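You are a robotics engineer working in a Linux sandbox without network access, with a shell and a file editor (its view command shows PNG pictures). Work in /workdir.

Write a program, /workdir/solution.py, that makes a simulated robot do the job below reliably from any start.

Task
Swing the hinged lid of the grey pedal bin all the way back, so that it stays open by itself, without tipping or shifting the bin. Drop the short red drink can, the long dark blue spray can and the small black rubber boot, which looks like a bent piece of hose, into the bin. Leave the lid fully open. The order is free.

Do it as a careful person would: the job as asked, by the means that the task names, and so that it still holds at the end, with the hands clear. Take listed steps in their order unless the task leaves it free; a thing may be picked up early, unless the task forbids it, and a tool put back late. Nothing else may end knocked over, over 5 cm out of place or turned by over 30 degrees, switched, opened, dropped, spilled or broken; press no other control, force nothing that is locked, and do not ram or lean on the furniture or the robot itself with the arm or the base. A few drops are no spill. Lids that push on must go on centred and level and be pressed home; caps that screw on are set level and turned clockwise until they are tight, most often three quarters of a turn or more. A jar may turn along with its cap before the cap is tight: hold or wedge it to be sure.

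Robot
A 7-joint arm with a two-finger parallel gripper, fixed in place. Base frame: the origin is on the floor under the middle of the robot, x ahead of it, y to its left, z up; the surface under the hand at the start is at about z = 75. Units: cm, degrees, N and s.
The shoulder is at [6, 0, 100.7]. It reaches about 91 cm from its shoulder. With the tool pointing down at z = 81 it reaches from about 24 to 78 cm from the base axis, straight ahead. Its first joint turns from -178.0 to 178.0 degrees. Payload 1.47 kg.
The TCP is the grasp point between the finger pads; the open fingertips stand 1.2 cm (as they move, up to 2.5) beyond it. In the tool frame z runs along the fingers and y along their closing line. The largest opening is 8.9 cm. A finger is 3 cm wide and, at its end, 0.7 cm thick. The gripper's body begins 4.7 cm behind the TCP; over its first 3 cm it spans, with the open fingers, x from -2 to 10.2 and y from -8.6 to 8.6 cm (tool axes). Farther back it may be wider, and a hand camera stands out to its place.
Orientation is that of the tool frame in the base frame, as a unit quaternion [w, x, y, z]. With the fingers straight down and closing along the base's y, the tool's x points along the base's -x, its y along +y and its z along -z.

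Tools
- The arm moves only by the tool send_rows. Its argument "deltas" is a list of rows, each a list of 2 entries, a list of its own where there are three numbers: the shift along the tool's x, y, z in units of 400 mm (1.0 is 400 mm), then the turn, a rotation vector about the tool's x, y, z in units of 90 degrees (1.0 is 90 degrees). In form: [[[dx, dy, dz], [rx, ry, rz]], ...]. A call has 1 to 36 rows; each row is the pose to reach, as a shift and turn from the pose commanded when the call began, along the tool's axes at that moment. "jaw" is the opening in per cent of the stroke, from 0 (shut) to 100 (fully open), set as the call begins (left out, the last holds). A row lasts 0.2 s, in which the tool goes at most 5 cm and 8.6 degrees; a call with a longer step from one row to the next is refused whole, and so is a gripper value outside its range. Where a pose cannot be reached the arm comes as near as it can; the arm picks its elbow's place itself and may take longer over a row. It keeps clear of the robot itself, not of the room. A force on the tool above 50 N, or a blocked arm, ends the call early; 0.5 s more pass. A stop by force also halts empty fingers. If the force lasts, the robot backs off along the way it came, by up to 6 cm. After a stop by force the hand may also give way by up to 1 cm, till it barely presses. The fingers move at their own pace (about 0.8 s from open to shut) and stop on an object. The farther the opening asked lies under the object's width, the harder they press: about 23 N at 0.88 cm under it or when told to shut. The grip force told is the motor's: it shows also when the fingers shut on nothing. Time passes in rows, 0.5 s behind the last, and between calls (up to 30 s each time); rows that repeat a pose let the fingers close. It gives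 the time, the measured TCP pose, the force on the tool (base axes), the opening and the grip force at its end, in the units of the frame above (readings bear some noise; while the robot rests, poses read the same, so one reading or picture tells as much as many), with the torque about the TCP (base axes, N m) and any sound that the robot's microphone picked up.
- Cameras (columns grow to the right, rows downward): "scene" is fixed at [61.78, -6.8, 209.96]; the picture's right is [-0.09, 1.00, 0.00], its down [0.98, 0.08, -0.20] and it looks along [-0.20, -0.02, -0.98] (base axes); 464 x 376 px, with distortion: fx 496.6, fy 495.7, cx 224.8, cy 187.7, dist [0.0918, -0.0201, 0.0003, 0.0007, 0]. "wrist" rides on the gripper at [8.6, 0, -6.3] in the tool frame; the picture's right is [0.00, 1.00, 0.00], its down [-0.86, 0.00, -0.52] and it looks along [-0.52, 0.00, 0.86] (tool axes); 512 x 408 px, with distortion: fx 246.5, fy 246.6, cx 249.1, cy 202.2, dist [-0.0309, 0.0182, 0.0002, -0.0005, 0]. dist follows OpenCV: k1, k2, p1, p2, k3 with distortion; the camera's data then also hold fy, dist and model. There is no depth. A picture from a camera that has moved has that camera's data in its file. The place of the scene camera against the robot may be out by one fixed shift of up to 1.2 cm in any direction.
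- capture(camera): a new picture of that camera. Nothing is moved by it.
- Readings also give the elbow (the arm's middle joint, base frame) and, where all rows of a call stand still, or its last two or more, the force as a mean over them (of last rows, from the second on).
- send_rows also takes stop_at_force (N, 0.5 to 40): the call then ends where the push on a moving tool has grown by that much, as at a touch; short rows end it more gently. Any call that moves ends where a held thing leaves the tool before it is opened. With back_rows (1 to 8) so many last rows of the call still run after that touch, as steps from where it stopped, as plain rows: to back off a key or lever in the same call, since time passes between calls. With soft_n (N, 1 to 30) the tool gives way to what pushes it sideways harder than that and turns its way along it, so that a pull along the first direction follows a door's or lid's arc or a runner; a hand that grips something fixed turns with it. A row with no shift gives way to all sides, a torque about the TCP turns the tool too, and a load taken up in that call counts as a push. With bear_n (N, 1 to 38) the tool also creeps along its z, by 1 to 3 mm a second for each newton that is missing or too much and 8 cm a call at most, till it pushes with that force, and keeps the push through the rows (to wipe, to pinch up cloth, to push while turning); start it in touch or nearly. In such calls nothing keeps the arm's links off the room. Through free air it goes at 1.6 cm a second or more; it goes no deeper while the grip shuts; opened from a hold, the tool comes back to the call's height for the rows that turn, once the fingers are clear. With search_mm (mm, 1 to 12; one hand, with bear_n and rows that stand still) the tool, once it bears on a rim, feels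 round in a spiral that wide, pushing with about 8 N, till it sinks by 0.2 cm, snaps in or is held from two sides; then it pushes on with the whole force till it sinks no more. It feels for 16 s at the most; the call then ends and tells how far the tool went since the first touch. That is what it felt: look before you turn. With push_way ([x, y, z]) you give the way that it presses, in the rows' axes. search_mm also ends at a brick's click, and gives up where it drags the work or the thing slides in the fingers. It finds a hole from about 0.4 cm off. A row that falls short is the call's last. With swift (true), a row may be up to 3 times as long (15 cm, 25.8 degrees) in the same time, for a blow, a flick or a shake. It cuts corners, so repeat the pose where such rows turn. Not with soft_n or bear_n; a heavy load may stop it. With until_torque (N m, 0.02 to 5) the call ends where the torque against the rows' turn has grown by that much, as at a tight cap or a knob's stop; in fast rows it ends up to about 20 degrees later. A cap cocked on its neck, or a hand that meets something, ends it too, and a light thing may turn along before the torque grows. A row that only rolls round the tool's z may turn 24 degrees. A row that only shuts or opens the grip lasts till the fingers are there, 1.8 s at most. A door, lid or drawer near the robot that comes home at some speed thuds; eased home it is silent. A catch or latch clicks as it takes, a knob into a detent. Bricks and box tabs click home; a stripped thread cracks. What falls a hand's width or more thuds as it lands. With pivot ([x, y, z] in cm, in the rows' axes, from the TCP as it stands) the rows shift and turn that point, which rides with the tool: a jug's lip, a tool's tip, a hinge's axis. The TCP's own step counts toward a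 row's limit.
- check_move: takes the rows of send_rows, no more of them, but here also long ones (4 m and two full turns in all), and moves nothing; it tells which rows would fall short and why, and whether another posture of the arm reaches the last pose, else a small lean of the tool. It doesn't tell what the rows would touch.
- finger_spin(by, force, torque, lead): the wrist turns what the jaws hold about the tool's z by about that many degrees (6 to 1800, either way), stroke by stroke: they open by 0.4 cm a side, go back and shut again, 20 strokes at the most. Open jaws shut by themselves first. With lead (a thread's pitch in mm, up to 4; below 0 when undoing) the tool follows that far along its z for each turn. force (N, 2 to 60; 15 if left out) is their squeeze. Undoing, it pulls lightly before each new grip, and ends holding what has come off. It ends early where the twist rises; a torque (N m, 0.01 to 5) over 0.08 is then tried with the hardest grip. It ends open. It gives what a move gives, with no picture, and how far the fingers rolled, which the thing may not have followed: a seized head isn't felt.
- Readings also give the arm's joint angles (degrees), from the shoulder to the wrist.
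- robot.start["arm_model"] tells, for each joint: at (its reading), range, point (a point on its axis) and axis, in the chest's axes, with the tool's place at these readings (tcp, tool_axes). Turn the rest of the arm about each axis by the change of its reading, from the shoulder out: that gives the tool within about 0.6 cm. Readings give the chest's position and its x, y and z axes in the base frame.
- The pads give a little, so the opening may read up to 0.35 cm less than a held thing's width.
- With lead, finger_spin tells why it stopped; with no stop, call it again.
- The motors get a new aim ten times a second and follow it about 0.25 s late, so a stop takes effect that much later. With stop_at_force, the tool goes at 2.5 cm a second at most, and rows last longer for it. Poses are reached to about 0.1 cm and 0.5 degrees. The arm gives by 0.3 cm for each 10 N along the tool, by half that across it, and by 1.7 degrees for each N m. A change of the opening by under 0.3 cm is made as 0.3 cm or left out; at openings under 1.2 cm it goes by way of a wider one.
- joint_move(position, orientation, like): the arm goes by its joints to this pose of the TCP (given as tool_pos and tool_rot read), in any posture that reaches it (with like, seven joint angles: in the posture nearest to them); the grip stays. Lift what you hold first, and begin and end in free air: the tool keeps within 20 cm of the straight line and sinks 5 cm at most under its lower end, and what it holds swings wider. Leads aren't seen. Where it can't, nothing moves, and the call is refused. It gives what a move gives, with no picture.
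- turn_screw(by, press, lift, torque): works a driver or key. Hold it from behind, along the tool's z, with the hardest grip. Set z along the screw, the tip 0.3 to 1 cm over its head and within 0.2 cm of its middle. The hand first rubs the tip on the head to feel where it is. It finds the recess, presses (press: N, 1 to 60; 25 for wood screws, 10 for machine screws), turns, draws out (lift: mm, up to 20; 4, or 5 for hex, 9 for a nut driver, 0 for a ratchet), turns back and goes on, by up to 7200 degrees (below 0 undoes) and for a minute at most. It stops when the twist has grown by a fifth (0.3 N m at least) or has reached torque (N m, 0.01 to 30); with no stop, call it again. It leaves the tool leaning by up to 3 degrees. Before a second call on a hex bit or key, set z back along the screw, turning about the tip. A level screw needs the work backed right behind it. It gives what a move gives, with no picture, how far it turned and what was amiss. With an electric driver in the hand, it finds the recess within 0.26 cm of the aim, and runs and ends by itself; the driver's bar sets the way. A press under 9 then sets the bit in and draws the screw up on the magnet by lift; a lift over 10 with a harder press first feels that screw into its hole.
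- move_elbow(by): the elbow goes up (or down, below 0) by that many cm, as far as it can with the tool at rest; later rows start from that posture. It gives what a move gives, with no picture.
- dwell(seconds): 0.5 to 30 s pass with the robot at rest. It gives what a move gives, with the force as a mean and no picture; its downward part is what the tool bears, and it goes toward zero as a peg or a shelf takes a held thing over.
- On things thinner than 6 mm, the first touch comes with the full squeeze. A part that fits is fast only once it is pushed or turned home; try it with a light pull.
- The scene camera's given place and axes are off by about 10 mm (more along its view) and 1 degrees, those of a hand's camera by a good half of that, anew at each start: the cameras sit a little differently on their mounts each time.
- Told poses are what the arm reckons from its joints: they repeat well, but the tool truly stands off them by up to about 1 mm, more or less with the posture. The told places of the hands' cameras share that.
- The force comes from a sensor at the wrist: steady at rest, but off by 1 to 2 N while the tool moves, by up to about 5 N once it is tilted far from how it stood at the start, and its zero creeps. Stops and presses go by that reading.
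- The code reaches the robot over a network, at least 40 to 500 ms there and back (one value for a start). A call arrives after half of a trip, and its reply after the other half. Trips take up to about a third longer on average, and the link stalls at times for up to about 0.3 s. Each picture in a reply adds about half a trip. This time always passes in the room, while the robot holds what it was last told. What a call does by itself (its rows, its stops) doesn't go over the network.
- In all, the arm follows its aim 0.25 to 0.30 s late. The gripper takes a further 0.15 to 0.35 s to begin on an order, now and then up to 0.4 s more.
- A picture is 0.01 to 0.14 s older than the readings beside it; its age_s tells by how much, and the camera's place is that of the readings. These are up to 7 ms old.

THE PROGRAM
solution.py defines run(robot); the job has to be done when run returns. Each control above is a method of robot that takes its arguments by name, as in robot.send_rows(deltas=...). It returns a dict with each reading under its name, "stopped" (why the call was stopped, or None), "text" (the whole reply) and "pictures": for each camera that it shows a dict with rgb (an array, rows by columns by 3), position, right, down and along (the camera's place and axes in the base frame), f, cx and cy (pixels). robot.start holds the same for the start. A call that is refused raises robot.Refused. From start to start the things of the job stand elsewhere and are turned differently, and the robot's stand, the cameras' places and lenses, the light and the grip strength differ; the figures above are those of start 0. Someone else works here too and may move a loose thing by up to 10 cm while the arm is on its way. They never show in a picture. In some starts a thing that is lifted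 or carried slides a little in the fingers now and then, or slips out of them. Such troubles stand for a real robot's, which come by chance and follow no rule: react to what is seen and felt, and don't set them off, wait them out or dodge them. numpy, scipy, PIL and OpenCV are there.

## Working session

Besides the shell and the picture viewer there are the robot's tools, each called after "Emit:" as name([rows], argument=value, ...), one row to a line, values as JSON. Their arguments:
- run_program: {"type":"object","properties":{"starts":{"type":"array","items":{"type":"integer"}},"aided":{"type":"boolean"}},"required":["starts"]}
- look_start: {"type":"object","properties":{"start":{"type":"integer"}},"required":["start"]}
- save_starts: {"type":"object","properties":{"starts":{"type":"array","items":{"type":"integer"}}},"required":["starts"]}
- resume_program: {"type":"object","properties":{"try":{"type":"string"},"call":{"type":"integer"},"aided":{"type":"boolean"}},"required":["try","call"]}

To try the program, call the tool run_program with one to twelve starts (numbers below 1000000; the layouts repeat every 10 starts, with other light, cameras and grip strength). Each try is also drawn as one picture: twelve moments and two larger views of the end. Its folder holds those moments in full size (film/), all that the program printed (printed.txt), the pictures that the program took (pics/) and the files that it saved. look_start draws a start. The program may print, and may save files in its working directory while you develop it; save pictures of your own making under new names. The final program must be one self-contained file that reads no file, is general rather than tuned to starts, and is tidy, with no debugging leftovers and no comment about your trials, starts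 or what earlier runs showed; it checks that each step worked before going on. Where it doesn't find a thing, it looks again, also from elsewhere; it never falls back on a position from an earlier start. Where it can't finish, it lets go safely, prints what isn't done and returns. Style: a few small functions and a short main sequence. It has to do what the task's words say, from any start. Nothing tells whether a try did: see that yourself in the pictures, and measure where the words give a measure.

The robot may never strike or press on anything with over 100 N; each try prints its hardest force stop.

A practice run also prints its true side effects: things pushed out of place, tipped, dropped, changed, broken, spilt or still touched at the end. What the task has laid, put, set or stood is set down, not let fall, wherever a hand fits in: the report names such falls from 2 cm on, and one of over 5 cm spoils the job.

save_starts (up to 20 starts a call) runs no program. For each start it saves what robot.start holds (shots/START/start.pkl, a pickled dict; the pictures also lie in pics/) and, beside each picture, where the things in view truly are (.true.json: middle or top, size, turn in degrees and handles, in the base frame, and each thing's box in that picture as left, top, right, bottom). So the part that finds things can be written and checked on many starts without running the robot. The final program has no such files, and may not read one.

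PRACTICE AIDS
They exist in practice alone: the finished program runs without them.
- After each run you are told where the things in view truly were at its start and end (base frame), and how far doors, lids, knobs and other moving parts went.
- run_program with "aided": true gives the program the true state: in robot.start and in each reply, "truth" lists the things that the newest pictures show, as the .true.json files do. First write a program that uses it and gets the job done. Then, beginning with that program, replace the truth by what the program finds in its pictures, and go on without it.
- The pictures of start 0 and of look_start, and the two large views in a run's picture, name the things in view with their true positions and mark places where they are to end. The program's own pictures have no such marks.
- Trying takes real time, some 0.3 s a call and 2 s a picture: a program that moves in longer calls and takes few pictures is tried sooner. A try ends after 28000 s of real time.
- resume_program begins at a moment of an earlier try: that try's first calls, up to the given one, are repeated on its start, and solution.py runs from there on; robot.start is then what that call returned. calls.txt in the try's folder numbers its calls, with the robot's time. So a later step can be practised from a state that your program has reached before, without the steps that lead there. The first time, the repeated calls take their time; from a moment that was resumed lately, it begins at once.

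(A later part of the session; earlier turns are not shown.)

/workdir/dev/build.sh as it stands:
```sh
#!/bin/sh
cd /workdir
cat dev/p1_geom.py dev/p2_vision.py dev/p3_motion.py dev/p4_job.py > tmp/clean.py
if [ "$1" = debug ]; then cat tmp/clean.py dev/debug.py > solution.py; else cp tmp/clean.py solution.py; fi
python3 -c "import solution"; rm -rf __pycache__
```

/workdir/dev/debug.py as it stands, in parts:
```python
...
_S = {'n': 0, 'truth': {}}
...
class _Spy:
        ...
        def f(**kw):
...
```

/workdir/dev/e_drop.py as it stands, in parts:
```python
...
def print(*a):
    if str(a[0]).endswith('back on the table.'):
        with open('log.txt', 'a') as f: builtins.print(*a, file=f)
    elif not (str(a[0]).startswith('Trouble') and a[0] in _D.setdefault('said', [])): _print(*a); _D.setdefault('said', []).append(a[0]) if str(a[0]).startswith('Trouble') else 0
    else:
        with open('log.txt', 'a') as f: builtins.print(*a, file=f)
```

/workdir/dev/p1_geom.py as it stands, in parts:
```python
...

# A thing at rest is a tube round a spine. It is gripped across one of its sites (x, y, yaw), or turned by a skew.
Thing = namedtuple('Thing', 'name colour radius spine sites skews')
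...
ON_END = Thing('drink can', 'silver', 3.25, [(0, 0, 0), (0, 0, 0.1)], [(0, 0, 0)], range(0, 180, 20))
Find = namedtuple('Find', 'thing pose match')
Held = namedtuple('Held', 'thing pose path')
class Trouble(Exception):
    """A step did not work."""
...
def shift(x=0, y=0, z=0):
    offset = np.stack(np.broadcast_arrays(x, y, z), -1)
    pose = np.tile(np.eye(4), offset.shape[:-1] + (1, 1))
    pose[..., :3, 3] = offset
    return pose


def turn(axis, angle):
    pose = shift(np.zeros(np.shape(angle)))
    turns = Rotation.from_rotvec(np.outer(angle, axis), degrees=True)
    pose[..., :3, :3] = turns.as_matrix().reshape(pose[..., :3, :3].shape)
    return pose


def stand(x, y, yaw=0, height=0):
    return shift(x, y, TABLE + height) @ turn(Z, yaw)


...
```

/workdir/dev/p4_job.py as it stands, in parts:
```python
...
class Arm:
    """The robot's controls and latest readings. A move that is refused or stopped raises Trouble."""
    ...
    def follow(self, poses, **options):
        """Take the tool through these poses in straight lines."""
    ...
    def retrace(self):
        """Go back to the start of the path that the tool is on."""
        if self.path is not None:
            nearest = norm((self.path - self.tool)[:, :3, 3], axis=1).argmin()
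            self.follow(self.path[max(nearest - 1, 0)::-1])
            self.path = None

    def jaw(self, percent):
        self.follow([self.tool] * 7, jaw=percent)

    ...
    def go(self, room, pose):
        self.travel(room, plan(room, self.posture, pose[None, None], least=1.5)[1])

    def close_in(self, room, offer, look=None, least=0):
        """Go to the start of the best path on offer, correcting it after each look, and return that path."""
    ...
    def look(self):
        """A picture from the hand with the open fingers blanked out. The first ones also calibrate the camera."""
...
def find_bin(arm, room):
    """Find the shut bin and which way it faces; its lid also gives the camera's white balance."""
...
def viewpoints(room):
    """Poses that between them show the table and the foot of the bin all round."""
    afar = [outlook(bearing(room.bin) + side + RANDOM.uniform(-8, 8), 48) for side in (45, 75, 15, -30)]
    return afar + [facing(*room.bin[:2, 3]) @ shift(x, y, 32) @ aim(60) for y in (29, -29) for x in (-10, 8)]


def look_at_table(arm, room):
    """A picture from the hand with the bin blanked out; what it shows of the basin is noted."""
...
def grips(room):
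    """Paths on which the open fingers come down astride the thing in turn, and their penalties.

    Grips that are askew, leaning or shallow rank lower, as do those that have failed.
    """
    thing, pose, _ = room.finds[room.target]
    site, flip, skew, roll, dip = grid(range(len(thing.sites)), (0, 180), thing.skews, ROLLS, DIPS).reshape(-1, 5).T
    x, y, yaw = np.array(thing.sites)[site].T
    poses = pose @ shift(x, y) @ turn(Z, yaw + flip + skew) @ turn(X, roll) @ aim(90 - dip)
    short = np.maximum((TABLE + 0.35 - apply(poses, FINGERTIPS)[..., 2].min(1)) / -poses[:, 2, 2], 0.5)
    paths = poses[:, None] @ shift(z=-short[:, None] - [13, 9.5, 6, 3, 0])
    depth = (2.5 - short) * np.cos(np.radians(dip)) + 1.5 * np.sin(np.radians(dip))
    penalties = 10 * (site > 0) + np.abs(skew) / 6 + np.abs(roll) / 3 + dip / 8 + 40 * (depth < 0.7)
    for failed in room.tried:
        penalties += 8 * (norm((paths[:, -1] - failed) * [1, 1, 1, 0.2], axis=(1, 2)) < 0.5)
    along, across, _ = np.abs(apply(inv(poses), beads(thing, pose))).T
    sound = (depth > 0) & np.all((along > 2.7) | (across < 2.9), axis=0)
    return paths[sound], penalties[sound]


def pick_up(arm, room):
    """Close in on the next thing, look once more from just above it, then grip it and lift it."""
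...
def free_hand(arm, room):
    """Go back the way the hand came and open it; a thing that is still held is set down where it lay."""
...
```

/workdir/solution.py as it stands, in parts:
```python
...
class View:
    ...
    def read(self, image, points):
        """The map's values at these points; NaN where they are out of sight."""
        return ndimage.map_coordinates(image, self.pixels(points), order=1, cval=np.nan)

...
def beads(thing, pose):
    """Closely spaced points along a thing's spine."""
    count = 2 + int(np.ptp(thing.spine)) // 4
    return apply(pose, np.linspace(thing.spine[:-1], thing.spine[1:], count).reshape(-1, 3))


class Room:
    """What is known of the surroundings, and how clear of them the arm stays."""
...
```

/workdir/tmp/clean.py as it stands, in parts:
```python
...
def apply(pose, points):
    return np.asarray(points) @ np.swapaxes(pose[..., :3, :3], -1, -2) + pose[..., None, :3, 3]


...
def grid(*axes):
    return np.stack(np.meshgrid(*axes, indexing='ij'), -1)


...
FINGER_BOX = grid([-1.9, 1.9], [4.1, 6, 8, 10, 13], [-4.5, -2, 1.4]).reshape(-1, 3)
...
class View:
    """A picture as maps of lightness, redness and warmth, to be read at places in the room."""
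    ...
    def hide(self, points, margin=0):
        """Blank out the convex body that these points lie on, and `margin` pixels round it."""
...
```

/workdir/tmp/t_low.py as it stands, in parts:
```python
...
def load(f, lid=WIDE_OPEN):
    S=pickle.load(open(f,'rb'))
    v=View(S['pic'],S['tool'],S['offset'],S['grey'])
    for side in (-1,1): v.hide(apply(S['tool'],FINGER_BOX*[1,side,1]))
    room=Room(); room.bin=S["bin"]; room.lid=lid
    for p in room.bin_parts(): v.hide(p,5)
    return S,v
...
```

View /workdir/tmp/v.png

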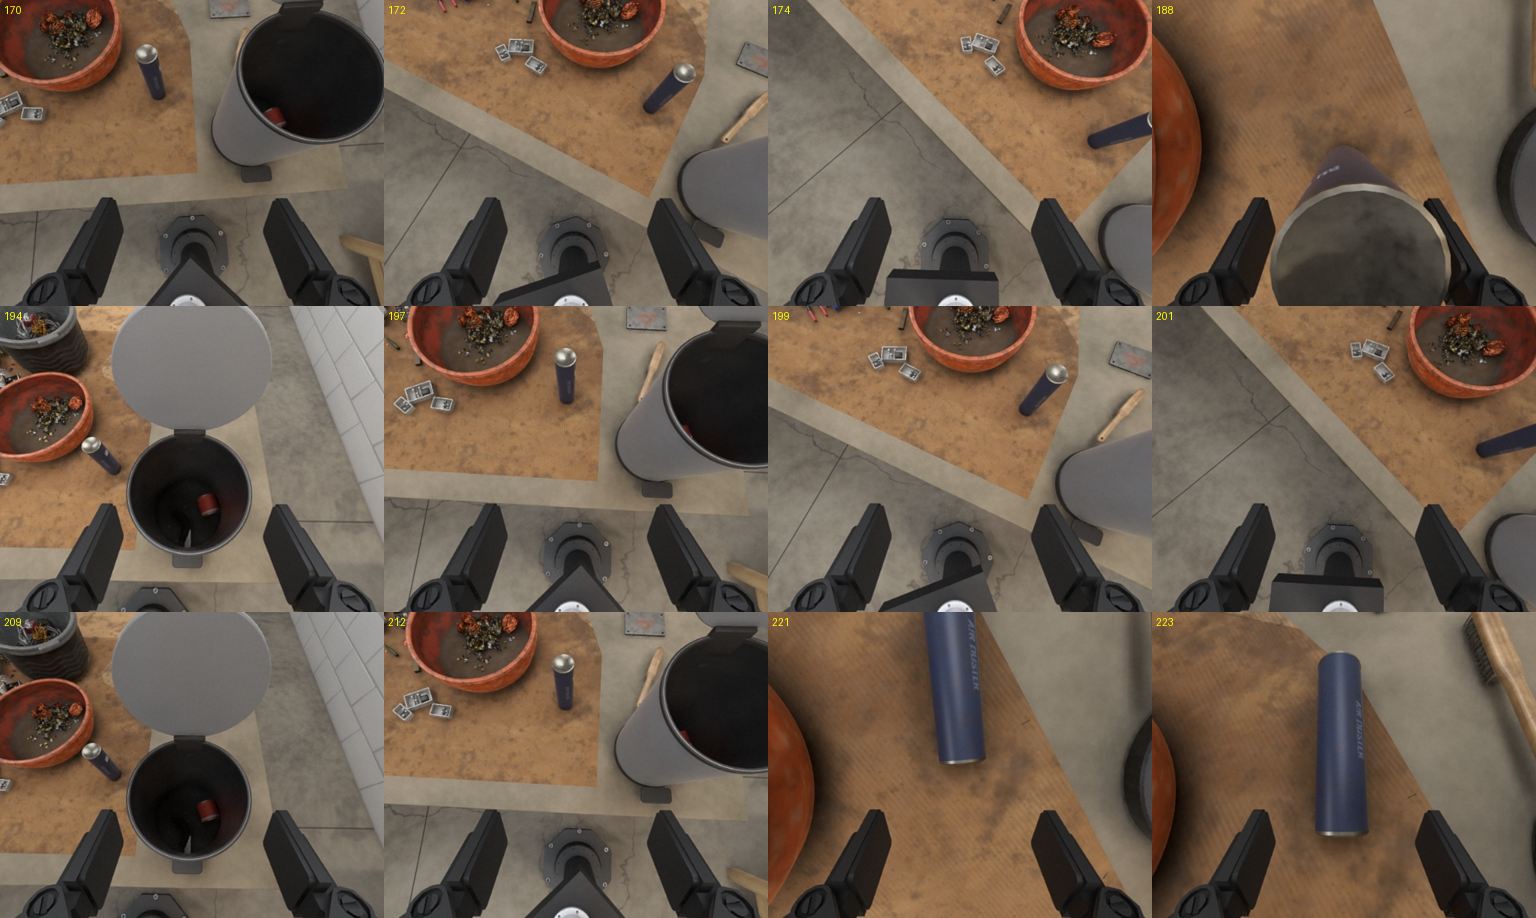

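```bash
cd /workdir; cp solution.py tmp/solution_v5.py; mkdir -p tmp/dev_v5; cp dev/p?_*.py tmp/dev_v5/
python3 - <<'EOF'
import re
p='dev/p1_geom.py'; s=open(p).read()
old=s[s.index("# A thing at rest is a tube"):s.index("Find = namedtuple")]
new='''# A thing at rest is a tube round a spine. It is gripped across one of its sites (x, y, z, yaw), or turned by a skew.
Thing = namedtuple('Thing', 'name colour radius spine sites skews')
SHAPES = (Thing('drink can', 'red', 3.25, [(-2.4, 0, 0), (2.4, 0, 0)], [(0, 0, 0, 0)], [0, 90]),
          Thing('boot', 'black', 1.5, [(-4.6, -3, 0), (-2.6, -0.8, 0), (0, 0, 0), (2.6, -0.8, 0), (4.6, -3, 0)],
                [(0, 0, 0, 0), (-2.9, -1.1, 0, 36), (2.9, -1.1, 0, -36)], [0, -20, 20, -40, 40]),
          Thing('boot', 'black', 1.5, [(-4.8, 0, 0), (0, 0, 0), (2.6, 0, 1.3), (4.2, 0, 4)],
                [(0, 0, 0, 0), (-2.4, 0, 0, 0), (2, 0, 0, 0)], [0, -20, 20, -40, 40]),
          Thing('spray can', 'blue', 2.8, [(-10, 0, 0), (10, 0, 0)], [(0, 0, 0, 0), (-5, 0, 0, 0), (5, 0, 0, 0)], [0]))
ON_END = Thing('drink can', 'silver', 3.25, [(0, 0, 0), (0, 0, 0.1)], [(0, 0, 0, 0)], range(0, 180, 20))
TALL = Thing('spray can', 'blue', 2.8, [(0, 0, -2.8), (0, 0, 17.8)], [(0, 0, 14.8, 0)], range(0, 180, 20))
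'''
open(p,'w').write(s.replace(old,new))
p='dev/p4_job.py'; s=open(p).read()
s=s.replace("x, y, yaw = np.array(thing.sites)[site].T","x, y, z, yaw = np.array(thing.sites)[site].T").replace("poses = pose @ shift(x, y) @ turn(Z, yaw + flip","poses = pose @ shift(x, y, z) @ turn(Z, yaw + flip")
open(p,'w').write(s)
EOF
cat > dev/e_tall.py <<'EOF'

def stand_spray(arm, room, rng):
    global DIPS
    DIPS = (46,)
    for _ in range(3):
        room.left = deque(['spray can', 'drink can', 'boot'])
        with suppress(Trouble):
            free_hand(arm, room); pick_up(arm, room); break
    DIPS = (0, 12, 24, 35, 46)
    if not room.held: raise Trouble('no pick')
    paths = []
    while len(paths) < 60:
        p = room.bin @ shift(rng.uniform(-12, 18), rng.uniform(17, 50))
        if min([99] + [norm(beads(f.thing, f.pose)[:, :2] - p[:2, 3], axis=1).min() for n, f in room.finds.items() if n != 'spray can']) < 8: continue
        for sign in (90, -90):
            end = stand(*p[:2, 3], rng.uniform(0, 360), 9.8) @ turn(Y, sign) @ inv(room.held.pose)
            if end[2, 2] < 0: paths.append(shift(z=[9, 6, 3, 0]) @ end)
    fixed = np.array(paths), rng.uniform(0, 5, len(paths))
    path = arm.close_in(room, lambda room: fixed, least=0)
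    with suppress(Trouble): arm.follow(path, stop_at_force=2)
    arm.jaw(70); arm.jaw(100); room.held, arm.path = None, None
    arm.follow([arm.tool @ shift(z=-10)]); arm.follow([shift(z=14) @ arm.tool])
    return stand(*(path[-1])[:2, 3], 0, 2.8)

def main(robot):
    arm, room = Arm(robot), Room()
    find_bin(arm, room); arm.look()
    rng = np.random.default_rng(int(abs(robot.start['pictures']['wrist']['f']) * 1000) % 1000)
    stand_spray(arm, room, rng)
    open('first.txt', 'w').write(str(_S['n'] + 1))
    for pose in viewpoints(room)[:6]:
        with suppress(Trouble): arm.go(room, pose)
        look_at_table(arm, room)
    t = _S['truth']['spray can']
    room.finds['spray can'] = Find(TALL, stand(*t['centre'][:2], 0, 2.8), 1)
    for k in range(4):
        paths, pen = grips(room); pick = rng.choice(len(paths), 30)
        with suppress(Trouble):
            path = arm.close_in(room, lambda room: (paths[pick], pen[pick] * (k < 2))); look_at_table(arm, room)
            arm.follow(path[:3], stop_at_force=4); look_at_table(arm, room); arm.retrace()
    builtins.print(t['centre'], t.get('tilt'), t.get('size'))

def run(robot):
    try: main(_Spy(robot))
    except Trouble as t: builtins.print(t)
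EOF
dev/build.sh debug; cat dev/e_tall.py >> solution.py; python3 -c "import solution"; rm -rf __pycache__
```

```text
(no output)
```

Emit:
run_program(starts=[20,24], aided=true)

```text
start 20: the program ran to its end; ended at 43 s after 20 calls; force stops 0; side effects: blue can is still touched; waste bin lid was not taken as far as it goes; picture: runs/038_start20/film.png
truly, at the start (base frame, cm): pedal bin lid middle [59.9, -25.0, 111.3], turned to -0.0 degrees (shut 0.0, open 94.0); drink can middle [41.4, 12.1, 78.2], turned 74.0 degrees; bent boot middle [53.3, 11.2, 76.4], turned 128.0 degrees; spray can middle [65.7, 19.2, 77.8], turned 73.0 degrees
truly, at the end (base frame, cm): pedal bin lid middle [59.9, -25.0, 111.3], turned to -0.0 degrees (shut 0.0, open 94.0); drink can middle [41.4, 12.1, 78.2], turned 74.0 degrees; bent boot middle [53.3, 11.2, 76.4], turned 128.0 degrees; spray can middle [60.9, 11.0, 86.6], turned 72.0 degrees; pedal bin middle [60.0, -25.0, 92.2], turned -90.0 degrees; pedal middle [45.0, -25.0, 78.9], turned to -0.0 degrees (shut 0.0, open 6.0)
truly, parts that move: pedal bin lid turns from 0 (shut) to 94 (open) degrees: -0 at the start, -0 to -0 on the way, -0 at the end; pedal turns from 0 (shut) to 6 (open) degrees: -0 at the start, -0 to -0 on the way, -0 at the end
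the arm cannot get there freely

start 24: the program ran to its end; ended at 53 s after 25 calls; force stops 0; side effects: waste bin lid was not taken as far as it goes; picture: runs/038_start24/film.png
truly, at the start (base frame, cm): pedal bin lid middle [28.2, -56.5, 111.3], turned to -0.0 degrees (shut 0.0, open 94.0); drink can middle [44.8, -25.6, 78.2], turned -111.0 degrees; bent boot middle [63.1, -20.9, 76.4], turned 111.0 degrees; spray can middle [58.1, -57.2, 77.8], turned 136.0 degrees
truly, at the end (base frame, cm): pedal bin lid middle [28.2, -56.5, 111.3], turned to -0.0 degrees (shut 0.0, open 94.0); drink can middle [44.8, -25.6, 78.2], turned -111.0 degrees; bent boot middle [63.1, -20.9, 76.4], turned 111.0 degrees; spray can middle [53.2, -49.5, 86.5], turned 135.0 degrees; pedal bin middle [28.3, -56.6, 92.2], turned -135.0 degrees; wire brush middle [47.4, -75.7, 77.0], turned -65.0 degrees; pedal middle [17.7, -46.0, 78.9], turned to -0.0 degrees (shut 0.0, open 6.0)
truly, parts that move: pedal bin lid turns from 0 (shut) to 94 (open) degrees: -0 at the start, -0 to -0 on the way, -0 at the end; pedal turns from 0 (shut) to 6 (open) degrees: -0 at the start, -0 to -0 on the way, -0 at the end
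the arm cannot get there freely
```

```bash
cd /workdir; sed -i 's/lambda room: fixed, least=0)/lambda room: fixed, least=-0.7)/' dev/e_tall.py; dev/build.sh debug; cat dev/e_tall.py >> solution.py; python3 -c "import solution"; rm -rf __pycache__
```

```text
(no output)
```

Emit:
run_program(starts=[20,24], aided=true)

```text
start 20: the program ran to its end; ended at 135 s after 69 calls; force stops 0; side effects: waste bin lid was not taken as far as it goes; picture: runs/039_start20/film.png
truly, at the start (base frame, cm): pedal bin lid middle [59.9, -25.0, 111.3], turned to -0.0 degrees (shut 0.0, open 94.0); drink can middle [41.4, 12.1, 78.2], turned 74.0 degrees; bent boot middle [53.3, 11.2, 76.4], turned 128.0 degrees; spray can middle [65.7, 19.2, 77.8], turned 73.0 degrees
truly, at the end (base frame, cm): pedal bin lid middle [59.9, -25.0, 111.3], turned to -0.0 degrees (shut 0.0, open 94.0); drink can middle [41.4, 12.1, 78.2], turned 74.0 degrees; bent boot middle [53.3, 11.2, 76.4], turned 128.0 degrees; spray can middle [61.5, 19.7, 85.3], turned -150.0 degrees; casing middle [71.2, 49.0, 75.9], turned -95.0 degrees; terminal middle [88.6, 36.7, 75.7], turned -18.0 degrees
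truly, parts that move: pedal bin lid turns from 0 (shut) to 94 (open) degrees: -0 at the start, -0 to -0 on the way, -0 at the end; pedal turns from 0 (shut) to 6 (open) degrees: -0 at the start, -0 to -0 on the way, -0 at the end
[61.5, 19.7, 85.3] 90 [20.6, 5.5, 5.7]

start 24: the program ran to its end; ended at 92 s after 62 calls; force stops 0; side effects: waste bin lid was not taken as far as it goes; picture: runs/039_start24/film.png
truly, at the start (base frame, cm): pedal bin lid middle [28.2, -56.5, 111.3], turned to -0.0 degrees (shut 0.0, open 94.0); drink can middle [44.8, -25.6, 78.2], turned -111.0 degrees; bent boot middle [63.1, -20.9, 76.4], turned 111.0 degrees; spray can middle [58.1, -57.2, 77.8], turned 136.0 degrees
truly, at the end (base frame, cm): pedal bin lid middle [28.2, -56.5, 111.3], turned to -0.0 degrees (shut 0.0, open 94.0); drink can middle [44.8, -25.6, 78.2], turned -111.0 degrees; bent boot middle [63.1, -20.9, 76.4], turned 111.0 degrees; spray can middle [58.1, -57.2, 77.8], turned 136.0 degrees; pedal bin middle [28.3, -56.6, 92.2], turned -135.0 degrees; wire brush middle [47.4, -75.7, 77.0], turned -65.0 degrees; pedal middle [17.7, -46.0, 78.9], turned to -0.0 degrees (shut 0.0, open 6.0)
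truly, parts that move: pedal bin lid turns from 0 (shut) to 94 (open) degrees: -0 at the start, -0 to -0 on the way, -0 at the end; pedal turns from 0 (shut) to 6 (open) degrees: -0 at the start, -0 to -0 on the way, -0 at the end
no pick
```

Emit:
run_program(starts=[21,22,25,27,28,29,36], aided=true)

```text
start 21: the program ran to its end; ended at 60 s after 31 calls; force stops 0; side effects: waste bin lid was not taken as far as it goes; picture: runs/040_start21/film.png
truly, at the start (base frame, cm): pedal bin lid middle [59.9, -15.0, 111.3], turned to -0.0 degrees (shut 0.0, open 94.0); drink can middle [59.8, 30.4, 78.2], turned 129.0 degrees; bent boot middle [44.6, 29.9, 76.4], turned -68.0 degrees; spray can middle [58.9, 6.2, 77.8], turned 16.0 degrees
truly, at the end (base frame, cm): pedal bin lid middle [59.9, -15.0, 111.3], turned to -0.0 degrees (shut 0.0, open 94.0); drink can middle [59.8, 30.4, 78.2], turned 129.0 degrees; bent boot middle [44.6, 29.9, 76.4], turned -68.0 degrees; spray can middle [54.5, -0.4, 77.8], turned 16.0 degrees
truly, parts that move: pedal bin lid turns from 0 (shut) to 94 (open) degrees: -0 at the start, -0 to -0 on the way, -0 at the end; pedal turns from 0 (shut) to 6 (open) degrees: -0 at the start, -0 to -0 on the way, -0 at the end
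no pick

start 22: the program ran to its end; ended at 112 s after 68 calls; force stops 0; side effects: waste bin lid was not taken as far as it goes; picture: runs/040_start22/film.png
truly, at the start (base frame, cm): pedal bin lid middle [59.9, -20.0, 111.3], turned to -0.0 degrees (shut 0.0, open 94.0); drink can middle [45.4, 18.0, 78.2], turned 58.0 degrees; bent boot middle [61.2, 28.7, 76.4], turned 95.0 degrees; spray can middle [71.3, 0.0, 77.8], turned 164.0 degrees
truly, at the end (base frame, cm): pedal bin lid middle [59.9, -20.0, 111.3], turned to -0.0 degrees (shut 0.0, open 94.0); drink can middle [45.4, 18.0, 78.2], turned 58.0 degrees; bent boot middle [61.2, 28.7, 76.4], turned 95.0 degrees; spray can middle [46.8, -2.4, 85.3], turned 27.0 degrees; pedal middle [45.0, -20.0, 78.9], turned to -0.0 degrees (shut 0.0, open 6.0); pedal bin middle [60.0, -20.0, 92.2], turned -90.0 degrees
truly, parts that move: pedal bin lid turns from 0 (shut) to 94 (open) degrees: -0 at the start, -0 to -0 on the way, -0 at the end; pedal turns from 0 (shut) to 6 (open) degrees: -0 at the start, -0 to -0 on the way, -0 at the end
[46.8, -2.4, 85.3] 90 [20.6, 5.5, 5.7]

start 25: the program ran to its end; ended at 175 s after 112 calls; force stops 0; side effects: waste bin lid was not taken as far as it goes; picture: runs/040_start25/film.png
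truly, at the start (base frame, cm): pedal bin lid middle [59.9, -20.0, 111.3], turned to -0.0 degrees (shut 0.0, open 94.0); drink can middle [46.0, 0.1, 78.2], turned -178.0 degrees; bent boot middle [52.1, 44.3, 76.4], turned 113.0 degrees; spray can middle [64.9, 22.6, 77.8], turned -72.0 degrees
truly, at the end (base frame, cm): pedal bin lid middle [59.9, -20.0, 111.3], turned to -0.0 degrees (shut 0.0, open 94.0); drink can middle [46.0, 0.1, 78.2], turned -178.0 degrees; bent boot middle [52.1, 44.3, 76.4], turned 113.0 degrees; spray can middle [62.6, 20.1, 85.3], turned -30.0 degrees; casing middle [71.2, 54.0, 75.9], turned -95.0 degrees; basin middle [96.6, 41.3, 81.0], turned -90.0 degrees; switch contact middle [93.6, 40.5, 75.7], turned 137.0 degrees
truly, parts that move: pedal bin lid turns from 0 (shut) to 94 (open) degrees: -0 at the start, -0 to -0 on the way, -0 at the end; pedal turns from 0 (shut) to 6 (open) degrees: -0 at the start, -0 to -0 on the way, -0 at the end
[62.6, 20.1, 85.3] 90 [20.6, 5.5, 5.7]

start 27: the program ran to its end; ended at 80 s after 46 calls; force stops 0; side effects: blue can is still touched; waste bin lid was not taken as far as it goes; picture: runs/040_start27/film.png
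truly, at the start (base frame, cm): pedal bin lid middle [59.9, -20.0, 111.3], turned to -0.0 degrees (shut 0.0, open 94.0); drink can middle [71.6, 2.0, 78.2], turned 78.0 degrees; bent boot middle [45.4, 28.5, 76.4], turned -83.0 degrees; spray can middle [59.1, 15.6, 77.8], turned -169.0 degrees
truly, at the end (base frame, cm): pedal bin lid middle [59.9, -20.0, 111.3], turned to -0.0 degrees (shut 0.0, open 94.0); drink can middle [71.6, 2.0, 78.2], turned 78.0 degrees; bent boot middle [45.4, 28.5, 76.4], turned -83.0 degrees; spray can middle [60.3, 15.2, 77.7], turned -169.0 degrees; pedal bin middle [60.0, -20.0, 92.2], turned -90.0 degrees; casing middle [71.2, 54.0, 75.9], turned -95.0 degrees; switch contact middle [93.6, 40.5, 75.7], turned 137.0 degrees; switch contact middle [93.2, 43.3, 76.0], turned -114.0 degrees; switch contact middle [93.8, 43.2, 76.7], turned 29.0 degrees; pedal middle [45.0, -20.0, 78.9], turned to -0.0 degrees (shut 0.0, open 6.0); basin middle [96.6, 41.3, 81.0], turned -90.0 degrees; switch contact middle [101.0, 35.8, 75.8], turned 92.0 degrees; switch contact middle [100.3, 37.3, 76.6], turned 158.0 degrees; switch contact middle [102.8, 32.7, 75.8], turned 101.0 degrees; switch contact middle [97.0, 43.5, 77.6], turned -83.0 degrees; switch contact middle [99.5, 40.7, 76.3], turned -12.0 degrees
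truly, parts that move: pedal bin lid turns from 0 (shut) to 94 (open) degrees: -0 at the start, -0 to -0 on the way, -0 at the end; pedal turns from 0 (shut) to 6 (open) degrees: -0 at the start, -0 to -0 on the way, -0 at the end
no pick

start 28: the program ran to its end; ended at 133 s after 69 calls; force stops 0; side effects: waste bin lid was not taken as far as it goes; picture: runs/040_start28/film.png
truly, at the start (base frame, cm): pedal bin lid middle [56.5, 21.1, 111.3], turned to -0.0 degrees (shut 0.0, open 94.0); drink can middle [31.1, 23.6, 78.2], turned -104.0 degrees; bent boot middle [18.6, 38.2, 76.4], turned -72.0 degrees; spray can middle [25.7, 54.7, 77.8], turned -52.0 degrees
truly, at the end (base frame, cm): pedal bin lid middle [56.5, 21.1, 111.3], turned to -0.0 degrees (shut 0.0, open 94.0); drink can middle [31.1, 23.6, 78.2], turned -104.0 degrees; bent boot middle [18.6, 38.2, 76.4], turned -72.0 degrees; spray can middle [34.6, 49.3, 85.3], turned 68.0 degrees; pedal bin middle [56.6, 21.2, 92.2], turned -45.0 degrees
truly, parts that move: pedal bin lid turns from 0 (shut) to 94 (open) degrees: -0 at the start, -0 to -0 on the way, -0 at the end; pedal turns from 0 (shut) to 6 (open) degrees: -0 at the start, -0 to -0 on the way, -0 at the end
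[34.6, 49.3, 85.3] 90 [20.6, 5.5, 5.7]

start 29: the program ran to its end; ended at 131 s after 67 calls; force stops 0; side effects: waste bin lid was not taken as far as it goes; picture: runs/040_start29/film.png
truly, at the start (base frame, cm): pedal bin lid middle [60.0, 24.7, 111.3], turned to -0.0 degrees (shut 0.0, open 94.0); drink can middle [44.8, 38.0, 78.2], turned 71.0 degrees; bent boot middle [27.9, 55.7, 76.4], turned -82.0 degrees; spray can middle [62.2, 51.9, 77.8], turned 41.0 degrees
truly, at the end (base frame, cm): pedal bin lid middle [60.0, 24.7, 111.3], turned to -0.0 degrees (shut 0.0, open 94.0); drink can middle [44.8, 38.0, 78.2], turned 71.0 degrees; bent boot middle [27.9, 55.7, 76.4], turned -82.0 degrees; spray can middle [26.2, 41.0, 85.3], turned 18.0 degrees
truly, parts that move: pedal bin lid turns from 0 (shut) to 94 (open) degrees: -0 at the start, -0 to -0 on the way, -0 at the end; pedal turns from 0 (shut) to 6 (open) degrees: -0 at the start, -0 to -0 on the way, -0 at the end
[26.2, 41.0, 85.3] 90 [20.6, 5.5, 5.7]

start 36: the program ran to its end; ended at 122 s after 72 calls; force stops 0; side effects: waste bin lid was not taken as far as it goes; picture: runs/040_start36/film.png
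truly, at the start (base frame, cm): pedal bin lid middle [59.9, -15.0, 111.3], turned to -0.0 degrees (shut 0.0, open 94.0); drink can middle [57.4, 13.2, 78.2], turned 36.0 degrees; bent boot middle [65.5, 41.4, 76.4], turned -178.0 degrees; spray can middle [80.0, 10.3, 77.8], turned -148.0 degrees
truly, at the end (base frame, cm): pedal bin lid middle [59.9, -15.0, 111.3], turned to -0.0 degrees (shut 0.0, open 94.0); drink can middle [57.4, 13.2, 78.2], turned 36.0 degrees; bent boot middle [65.5, 41.4, 76.4], turned -178.0 degrees; spray can middle [58.8, 25.6, 85.3], turned 113.0 degrees
truly, parts that move: pedal bin lid turns from 0 (shut) to 94 (open) degrees: -0 at the start, -0 to -0 on the way, -0 at the end; pedal turns from 0 (shut) to 6 (open) degrees: -0 at the start, -0 to -0 on the way, -0 at the end
[58.8, 25.6, 85.3] 90 [20.6, 5.5, 5.7]
```

```bash
cd /workdir; grep -v "route\|joint t" runs/040_start27/log.txt | sed -n 8,60p | cut -c1-210; cat > tmp/t_tall.py <<'EOF'
import sys,glob,pickle,os
exec(open('tmp/clean.py').read())
from PIL import Image
class Fake:
    def look(s):
        S=s.S; v=View(S['pic'],S['tool'],S['offset'],S['grey'])
        for side in (-1,1): v.hide(apply(S['tool'],FINGER_BOX*[1,side,1]))
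        return v
def standing(pattern,name):
    for d in sorted(glob.glob(pattern)):
        if not os.path.exists(d+'/first.txt'): continue
        first=int(open(d+'/first.txt').read()); room=Room(); a=Fake()
        for f in sorted(glob.glob(d+'/snap*look_at_table*'),key=lambda f:int(f.split('snap_')[1].split('_')[0])):
            n=int(f.split('snap_')[1].split('_')[0])
            if n<first: continue
            a.S=S=pickle.load(open(f,'rb')); t=[t for t in S['truth'] if t['name']==name]
            if t: room.bin=S['bin']; yield d,n,look_at_table(a,room),np.array(t[0]['centre']),n-first
TALLS=lambda:[*standing('runs/039_*','spray can'),*standing('runs/040_*','spray can')]
SHORTS=lambda:[*standing('runs/034_*','drink can'),*standing('runs/035_*','drink can')]
if __name__=='__main__':
    rows={}
    for d,n,v,c,k in TALLS():
        P=grid(np.arange(-11,11,0.2),np.arange(-11,11,0.2),[0])[:,:,0]+(c[0],c[1],95.6)
        rgb=np.nan_to_num(np.stack([v.read(np.float32(v.lens['rgb'][...,i]),P) for i in range(3)],-1))
        rgb[np.isnan(v.read(v.light,P))]*=0.4
        rows.setdefault(d,[]).append(rgb.clip(0,255))
    n=max(map(len,rows.values()))
    im=np.vstack([np.hstack(r+[r[0]*0]*(n-len(r))) for r in rows.values()])
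    Image.fromarray(np.uint8(im)).save('tmp/v.png'); print(im.shape,{d:len(r) for d,r in rows.items()})
EOF
python3 tmp/t_tall.py
```

```text
   cap 3 wrist main [('pedal', [59.9, -20.0, 111.3], -0.0, None), ('drink', [71.6, 2.0, 78.2], 78.0, 0), ('bent ', [45.4, 28.5, 76.4], -83.0, 11), ('spray', [59.1, 15.6, 77.8], -169.0, 0)]
 camera_offset 2.1s [-0.37  0.14  0.73]
   send_ t=12.7 p=[ 40.  -11.9 126. ] q=[ -4 -56  -8 136 -18  47  14] F=[-0.3, 0.6, -0.9] T=[-0.1, -0.11, -0.06] gap=8.88 stop=None 
 plan 0.0s (array([ 37.92,  16.64, 126.  ]), 'z', array([ 0.59,  0.31, -0.74]), 'x', array([0.66, 0.34, 0.67]), array([ 28., -47.,  -0., 125.,   0.,  60.,   0.]))
   cap 4 wrist look_at_table [('pedal', [59.9, -20.0, 111.3], -0.0, None), ('drink', [71.6, 2.0, 78.2], 78.0, 0), ('bent ', [45.4, 28.5, 76.4], -83.0, 11), ('spray', [59.1, 15.6, 77.8], -169.0, 0)]
 locate 0.5s ('spray can', (array([58.47, 15.57, 77.8 ,  8.33]), 0.8, 'shape', 'blue', 2))
 locate 0.4s ('drink can', (array([71.12,  2.51, 78.25, 76.67]), 0.92, 'shape', 'red', 2))
 locate 0.4s ('boot', (array([ 46.9 ,  27.91,  76.5 , -96.67]), 0.83, 'shape', 'black', 5))
 plan 0.1s (array([58.1 , 15.51, 78.17]), 'z', array([ 0.71,  0.1 , -0.69]), 'x', array([0.69, 0.1 , 0.72]), array([-11.,   4.,  44., 161.,  37., -33., -17.]))
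   cap 5 wrist look_at_table [('pedal', [59.9, -20.0, 111.3], -0.0, None), ('drink', [71.6, 2.0, 78.2], 78.0, 0), ('bent ', [45.4, 28.5, 76.4], -83.0, 11), ('spray', [59.1, 15.6, 77.8], -169.0, 0), ('pedal', [4
 locate 0.4s ('spray can', (array([58.87, 15.47, 77.8 , 10.  ]), 0.86, 'shape', 'blue', 2))
 plan 0.1s (array([58.5 , 15.41, 78.17]), 'z', array([ 0.71,  0.12, -0.69]), 'x', array([0.68, 0.12, 0.72]), array([ -9.,   3.,  39., 161.,  30., -32., -13.]))
   cap 6 wrist look_at_table [('pedal', [59.9, -20.0, 111.3], -0.0, None), ('drink', [71.6, 2.0, 78.2], 78.0, 0), ('bent ', [45.4, 28.5, 76.4], -83.0, 11), ('spray', [59.1, 15.6, 77.8], -169.0, 0), ('pedal', [4
 locate 0.6s ('spray can', (array([58.97, 15.49, 77.8 , 10.  ]), 0.88, 'shape', 'blue', 2))
 plan 0.1s (array([58.6 , 15.43, 78.17]), 'z', array([ 0.71,  0.12, -0.69]), 'x', array([0.68, 0.12, 0.72]), array([ -9.,   3.,  38., 161.,  30., -32., -14.]))
   send_ t=28.1 p=[54.4 14.7 82.3] q=[ -5  23  32 149  30 -41 -22] F=[-0.2, -0.3, -0.6] T=[0.03, -0.07, 0.03] gap=8.88 stop=None 
   cap 7 wrist look_at_table [('pedal', [59.9, -20.0, 111.3], -0.0, None), ('drink', [71.6, 2.0, 78.2], 78.0, 0), ('bent ', [45.4, 28.5, 76.4], -83.0, 11), ('spray', [59.1, 15.6, 77.8], -169.0, 0), ('pedal', [6
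 locate 0.3s ('spray can', (array([59.03, 15.54, 77.8 , 10.  ]), 0.89, 'shape', 'blue', 2))
   send_ t=32.0 p=[58.2 15.4 78.7] q=[ -2  34  28 140  29 -43 -25] F=[0.1, 0.1, -0.2] T=[0.0, -0.09, -0.01] gap=8.88 stop=stopped in row 4: the force on the tool changed by as much as was asked; the commanded p
   send_ t=34.0 p=[49.3 13.9 87.1] q=[ -7   3  37 161  30 -32 -14] F=[-0.6, 0.3, -1.1] T=[-0.02, -0.17, -0.03] gap=8.88 stop=None 
   send_ t=36.0 p=[49.4 13.8 87.1] q=[ -7   3  36 161  29 -32 -13] F=[-0.3, 0.0, -0.3] T=[-0.01, -0.07, -0.02] gap=8.88 stop=None 
 plan 0.0s (array([ 40.55,  10.12, 126.  ]), 'z', array([ 0.64,  0.19, -0.74]), 'x', array([0.71, 0.21, 0.67]), array([ 16., -47.,  -0., 125.,  -0.,  60.,   0.]))
   cap 8 wrist look_at_table [('pedal', [59.9, -20.0, 111.3], -0.0, None), ('drink', [71.6, 2.0, 78.2], 78.0, 0), ('bent ', [45.4, 28.5, 76.4], -83.0, 11), ('spray', [59.5, 15.5, 77.8], -169.0, 4)]
 locate 0.5s ('spray can', (array([59.44, 15.56, 77.8 , 11.67]), 0.8, 'shape', 'blue', 2))
 locate 0.3s ('drink can', (array([71.37,  2.43, 78.25, 76.67]), 0.93, 'shape', 'red', 2))
 locate 0.4s ('boot', (array([  47.08,   27.77,   76.5 , -100.  ]), 0.8, 'shape', 'black', 5))
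 plan 0.1s (array([59.07, 15.49, 78.17]), 'z', array([ 0.7 ,  0.15, -0.69]), 'x', array([0.68, 0.14, 0.72]), array([ 24.,   3.,   1., 162.,  19., -31.,  -7.]))
   cap 9 wrist look_at_table [('pedal', [59.9, -20.0, 111.3], -0.0, None), ('drink', [71.6, 2.0, 78.2], 78.0, 0), ('bent ', [45.4, 28.5, 76.4], -83.0, 11), ('spray', [59.5, 15.5, 77.8], -169.0, 4), ('pedal', [4
 locate 0.8s ('spray can', (array([59.38, 15.53, 77.8 , 10.  ]), 0.89, 'shape', 'blue', 2))
 plan 0.1s (array([59.  , 15.47, 78.17]), 'z', array([ 0.71,  0.12, -0.69]), 'x', array([0.68, 0.12, 0.72]), array([ 21.,   3.,   7., 161.,  26., -31., -10.]))
   cap 10 wrist look_at_table [('pedal', [59.9, -20.0, 111.3], -0.0, None), ('drink', [71.6, 2.0, 78.2], 78.0, 0), ('bent ', [45.4, 28.5, 76.4], -83.0, 11), ('spray', [59.5, 15.5, 77.8], -169.0, 4), ('pedal', [
 locate 0.7s ('spray can', (array([59.34, 15.57, 77.8 , 10.  ]), 0.89, 'shape', 'blue', 2))
 plan 0.2s (array([58.97, 15.5 , 78.17]), 'z', array([ 0.71,  0.12, -0.69]), 'x', array([0.68, 0.12, 0.72]), array([ 21.,   3.,   7., 161.,  26., -31., -10.]))
   send_ t=53.2 p=[54.7 14.7 82.3] q=[ 18  20   6 150  19 -37  -7] F=[-0.3, 0.4, -0.7] T=[-0.03, -0.1, -0.04] gap=8.88 stop=None 
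   cap 11 wrist look_at_table [('pedal', [59.9, -20.0, 111.3], -0.0, None), ('drink', [71.6, 2.0, 78.2], 78.0, 0), ('bent ', [45.4, 28.5, 76.4], -83.0, 11), ('spray', [59.5, 15.5, 77.8], -169.0, 4), ('pedal', [
 locate 0.3s ('spray can', (array([59.38, 15.47, 77.8 , 10.  ]), 0.89, 'shape', 'blue', 2))
   send_ t=57.2 p=[58.7 15.4 78.6] q=[ 17  31   5 140  16 -39  -7] F=[-0.3, 0.7, -0.8] T=[-0.06, -0.16, -0.08] gap=8.88 stop=stopped in row 5: the force on the tool changed by as much as was asked; the commande
   send_ t=59.2 p=[49.7 13.8 87.1] q=[ 22   3   7 161  26 -31 -10] F=[-0.1, 0.3, -0.8] T=[0.0, -0.1, -0.04] gap=8.88 stop=None 
   send_ t=61.3 p=[49.8 13.8 87.1] q=[ 22   3   7 161  27 -31 -10] F=[0.0, 0.2, -0.7] T=[-0.01, -0.07, -0.03] gap=8.88 stop=None 
 plan 0.0s (array([ 40.58,  10.02, 126.  ]), 'z', array([ 0.64,  0.19, -0.74]), 'x', array([0.71, 0.21, 0.67]), array([ 16., -47.,  -0., 125.,  -0.,  60.,   0.]))
   cap 12 wrist look_at_table [('pedal', [59.9, -20.0, 111.3], -0.0, None), ('drink', [71.6, 2.0, 78.2], 78.0, 0), ('bent ', [45.4, 28.5, 76.4], -83.0, 11), ('spray', [59.9, 15.1, 77.8], -169.0, 13)]
 locate 0.7s ('spray can', (array([59.79, 15.01, 77.8 , 10.  ]), 0.8, 'shape', 'blue', 2))
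 locate 0.4s ('drink can', (array([71.29,  2.54, 78.25, 78.33]), 0.93, 'shape', 'red', 2))
 locate 0.5s ('boot', (array([ 47.09,  28.14,  76.5 , -96.67]), 0.81, 'shape', 'black', 5))
 plan 0.2s (array([64.34, 15.82, 78.17]), 'z', array([ 0.71,  0.12, -0.69]), 'x', array([0.68, 0.12, 0.72]), array([ 21.,  10.,   3., 151.,  22., -28., -11.]))
   cap 13 wrist look_at_table [('pedal', [59.9, -20.0, 111.3], -0.0, None), ('drink', [71.6, 2.0, 78.2], 78.0, 0), ('bent ', [45.4, 28.5, 76.4], -83.0, 11), ('spray', [59.9, 15.1, 77.8], -169.0, 13), ('pedal', 
 locate 0.7s ('spray can', (array([59.81, 15.07, 77.8 , 11.67]), 0.9, 'shape', 'blue', 2))
 plan 0.1s (array([64.34, 16.  , 78.17]), 'z', array([ 0.7 ,  0.15, -0.69]), 'x', array([0.68, 0.14, 0.72]), array([ 19.,   9.,   3., 152.,  16., -27.,  -8.]))
   send_ t=75.8 p=[60.1 15.1 82.3] q=[ 17  25   3 140  14 -32  -7] F=[-0.2, -0.3, -1.0] T=[0.06, -0.12, 0.02] gap=8.88 stop=None 
   cap 14 wrist look_at_table [('pedal', [59.9, -20.0, 111.3], -0.0, None), ('drink', [71.6, 2.0, 78.2], 78.0, 0), ('bent ', [45.4, 28.5, 76.4], -83.0, 11), ('spray', [59.9, 15.1, 77.8], -169.0, 13), ('pedal', 
 locate 0.7s ('spray can', (array([59.74, 15.15, 77.8 , 10.  ]), 0.91, 'shape', 'blue', 2))
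   send_ t=80.0 p=[63.8 16.  78.8] q=[ 16  35   3 131  11 -32  -6] F=[0.3, 0.1, 0.1] T=[-0.01, -0.04, -0.01] gap=8.88 stop=stopped in row 4: the force on the tool changed by as much as was asked; the commanded 
(660, 1540, 3) {'runs/039_start20': 14, 'runs/040_start22': 14, 'runs/040_start25': 14, 'runs/040_start28': 14, 'runs/040_start29': 14, 'runs/040_start36': 14}
```

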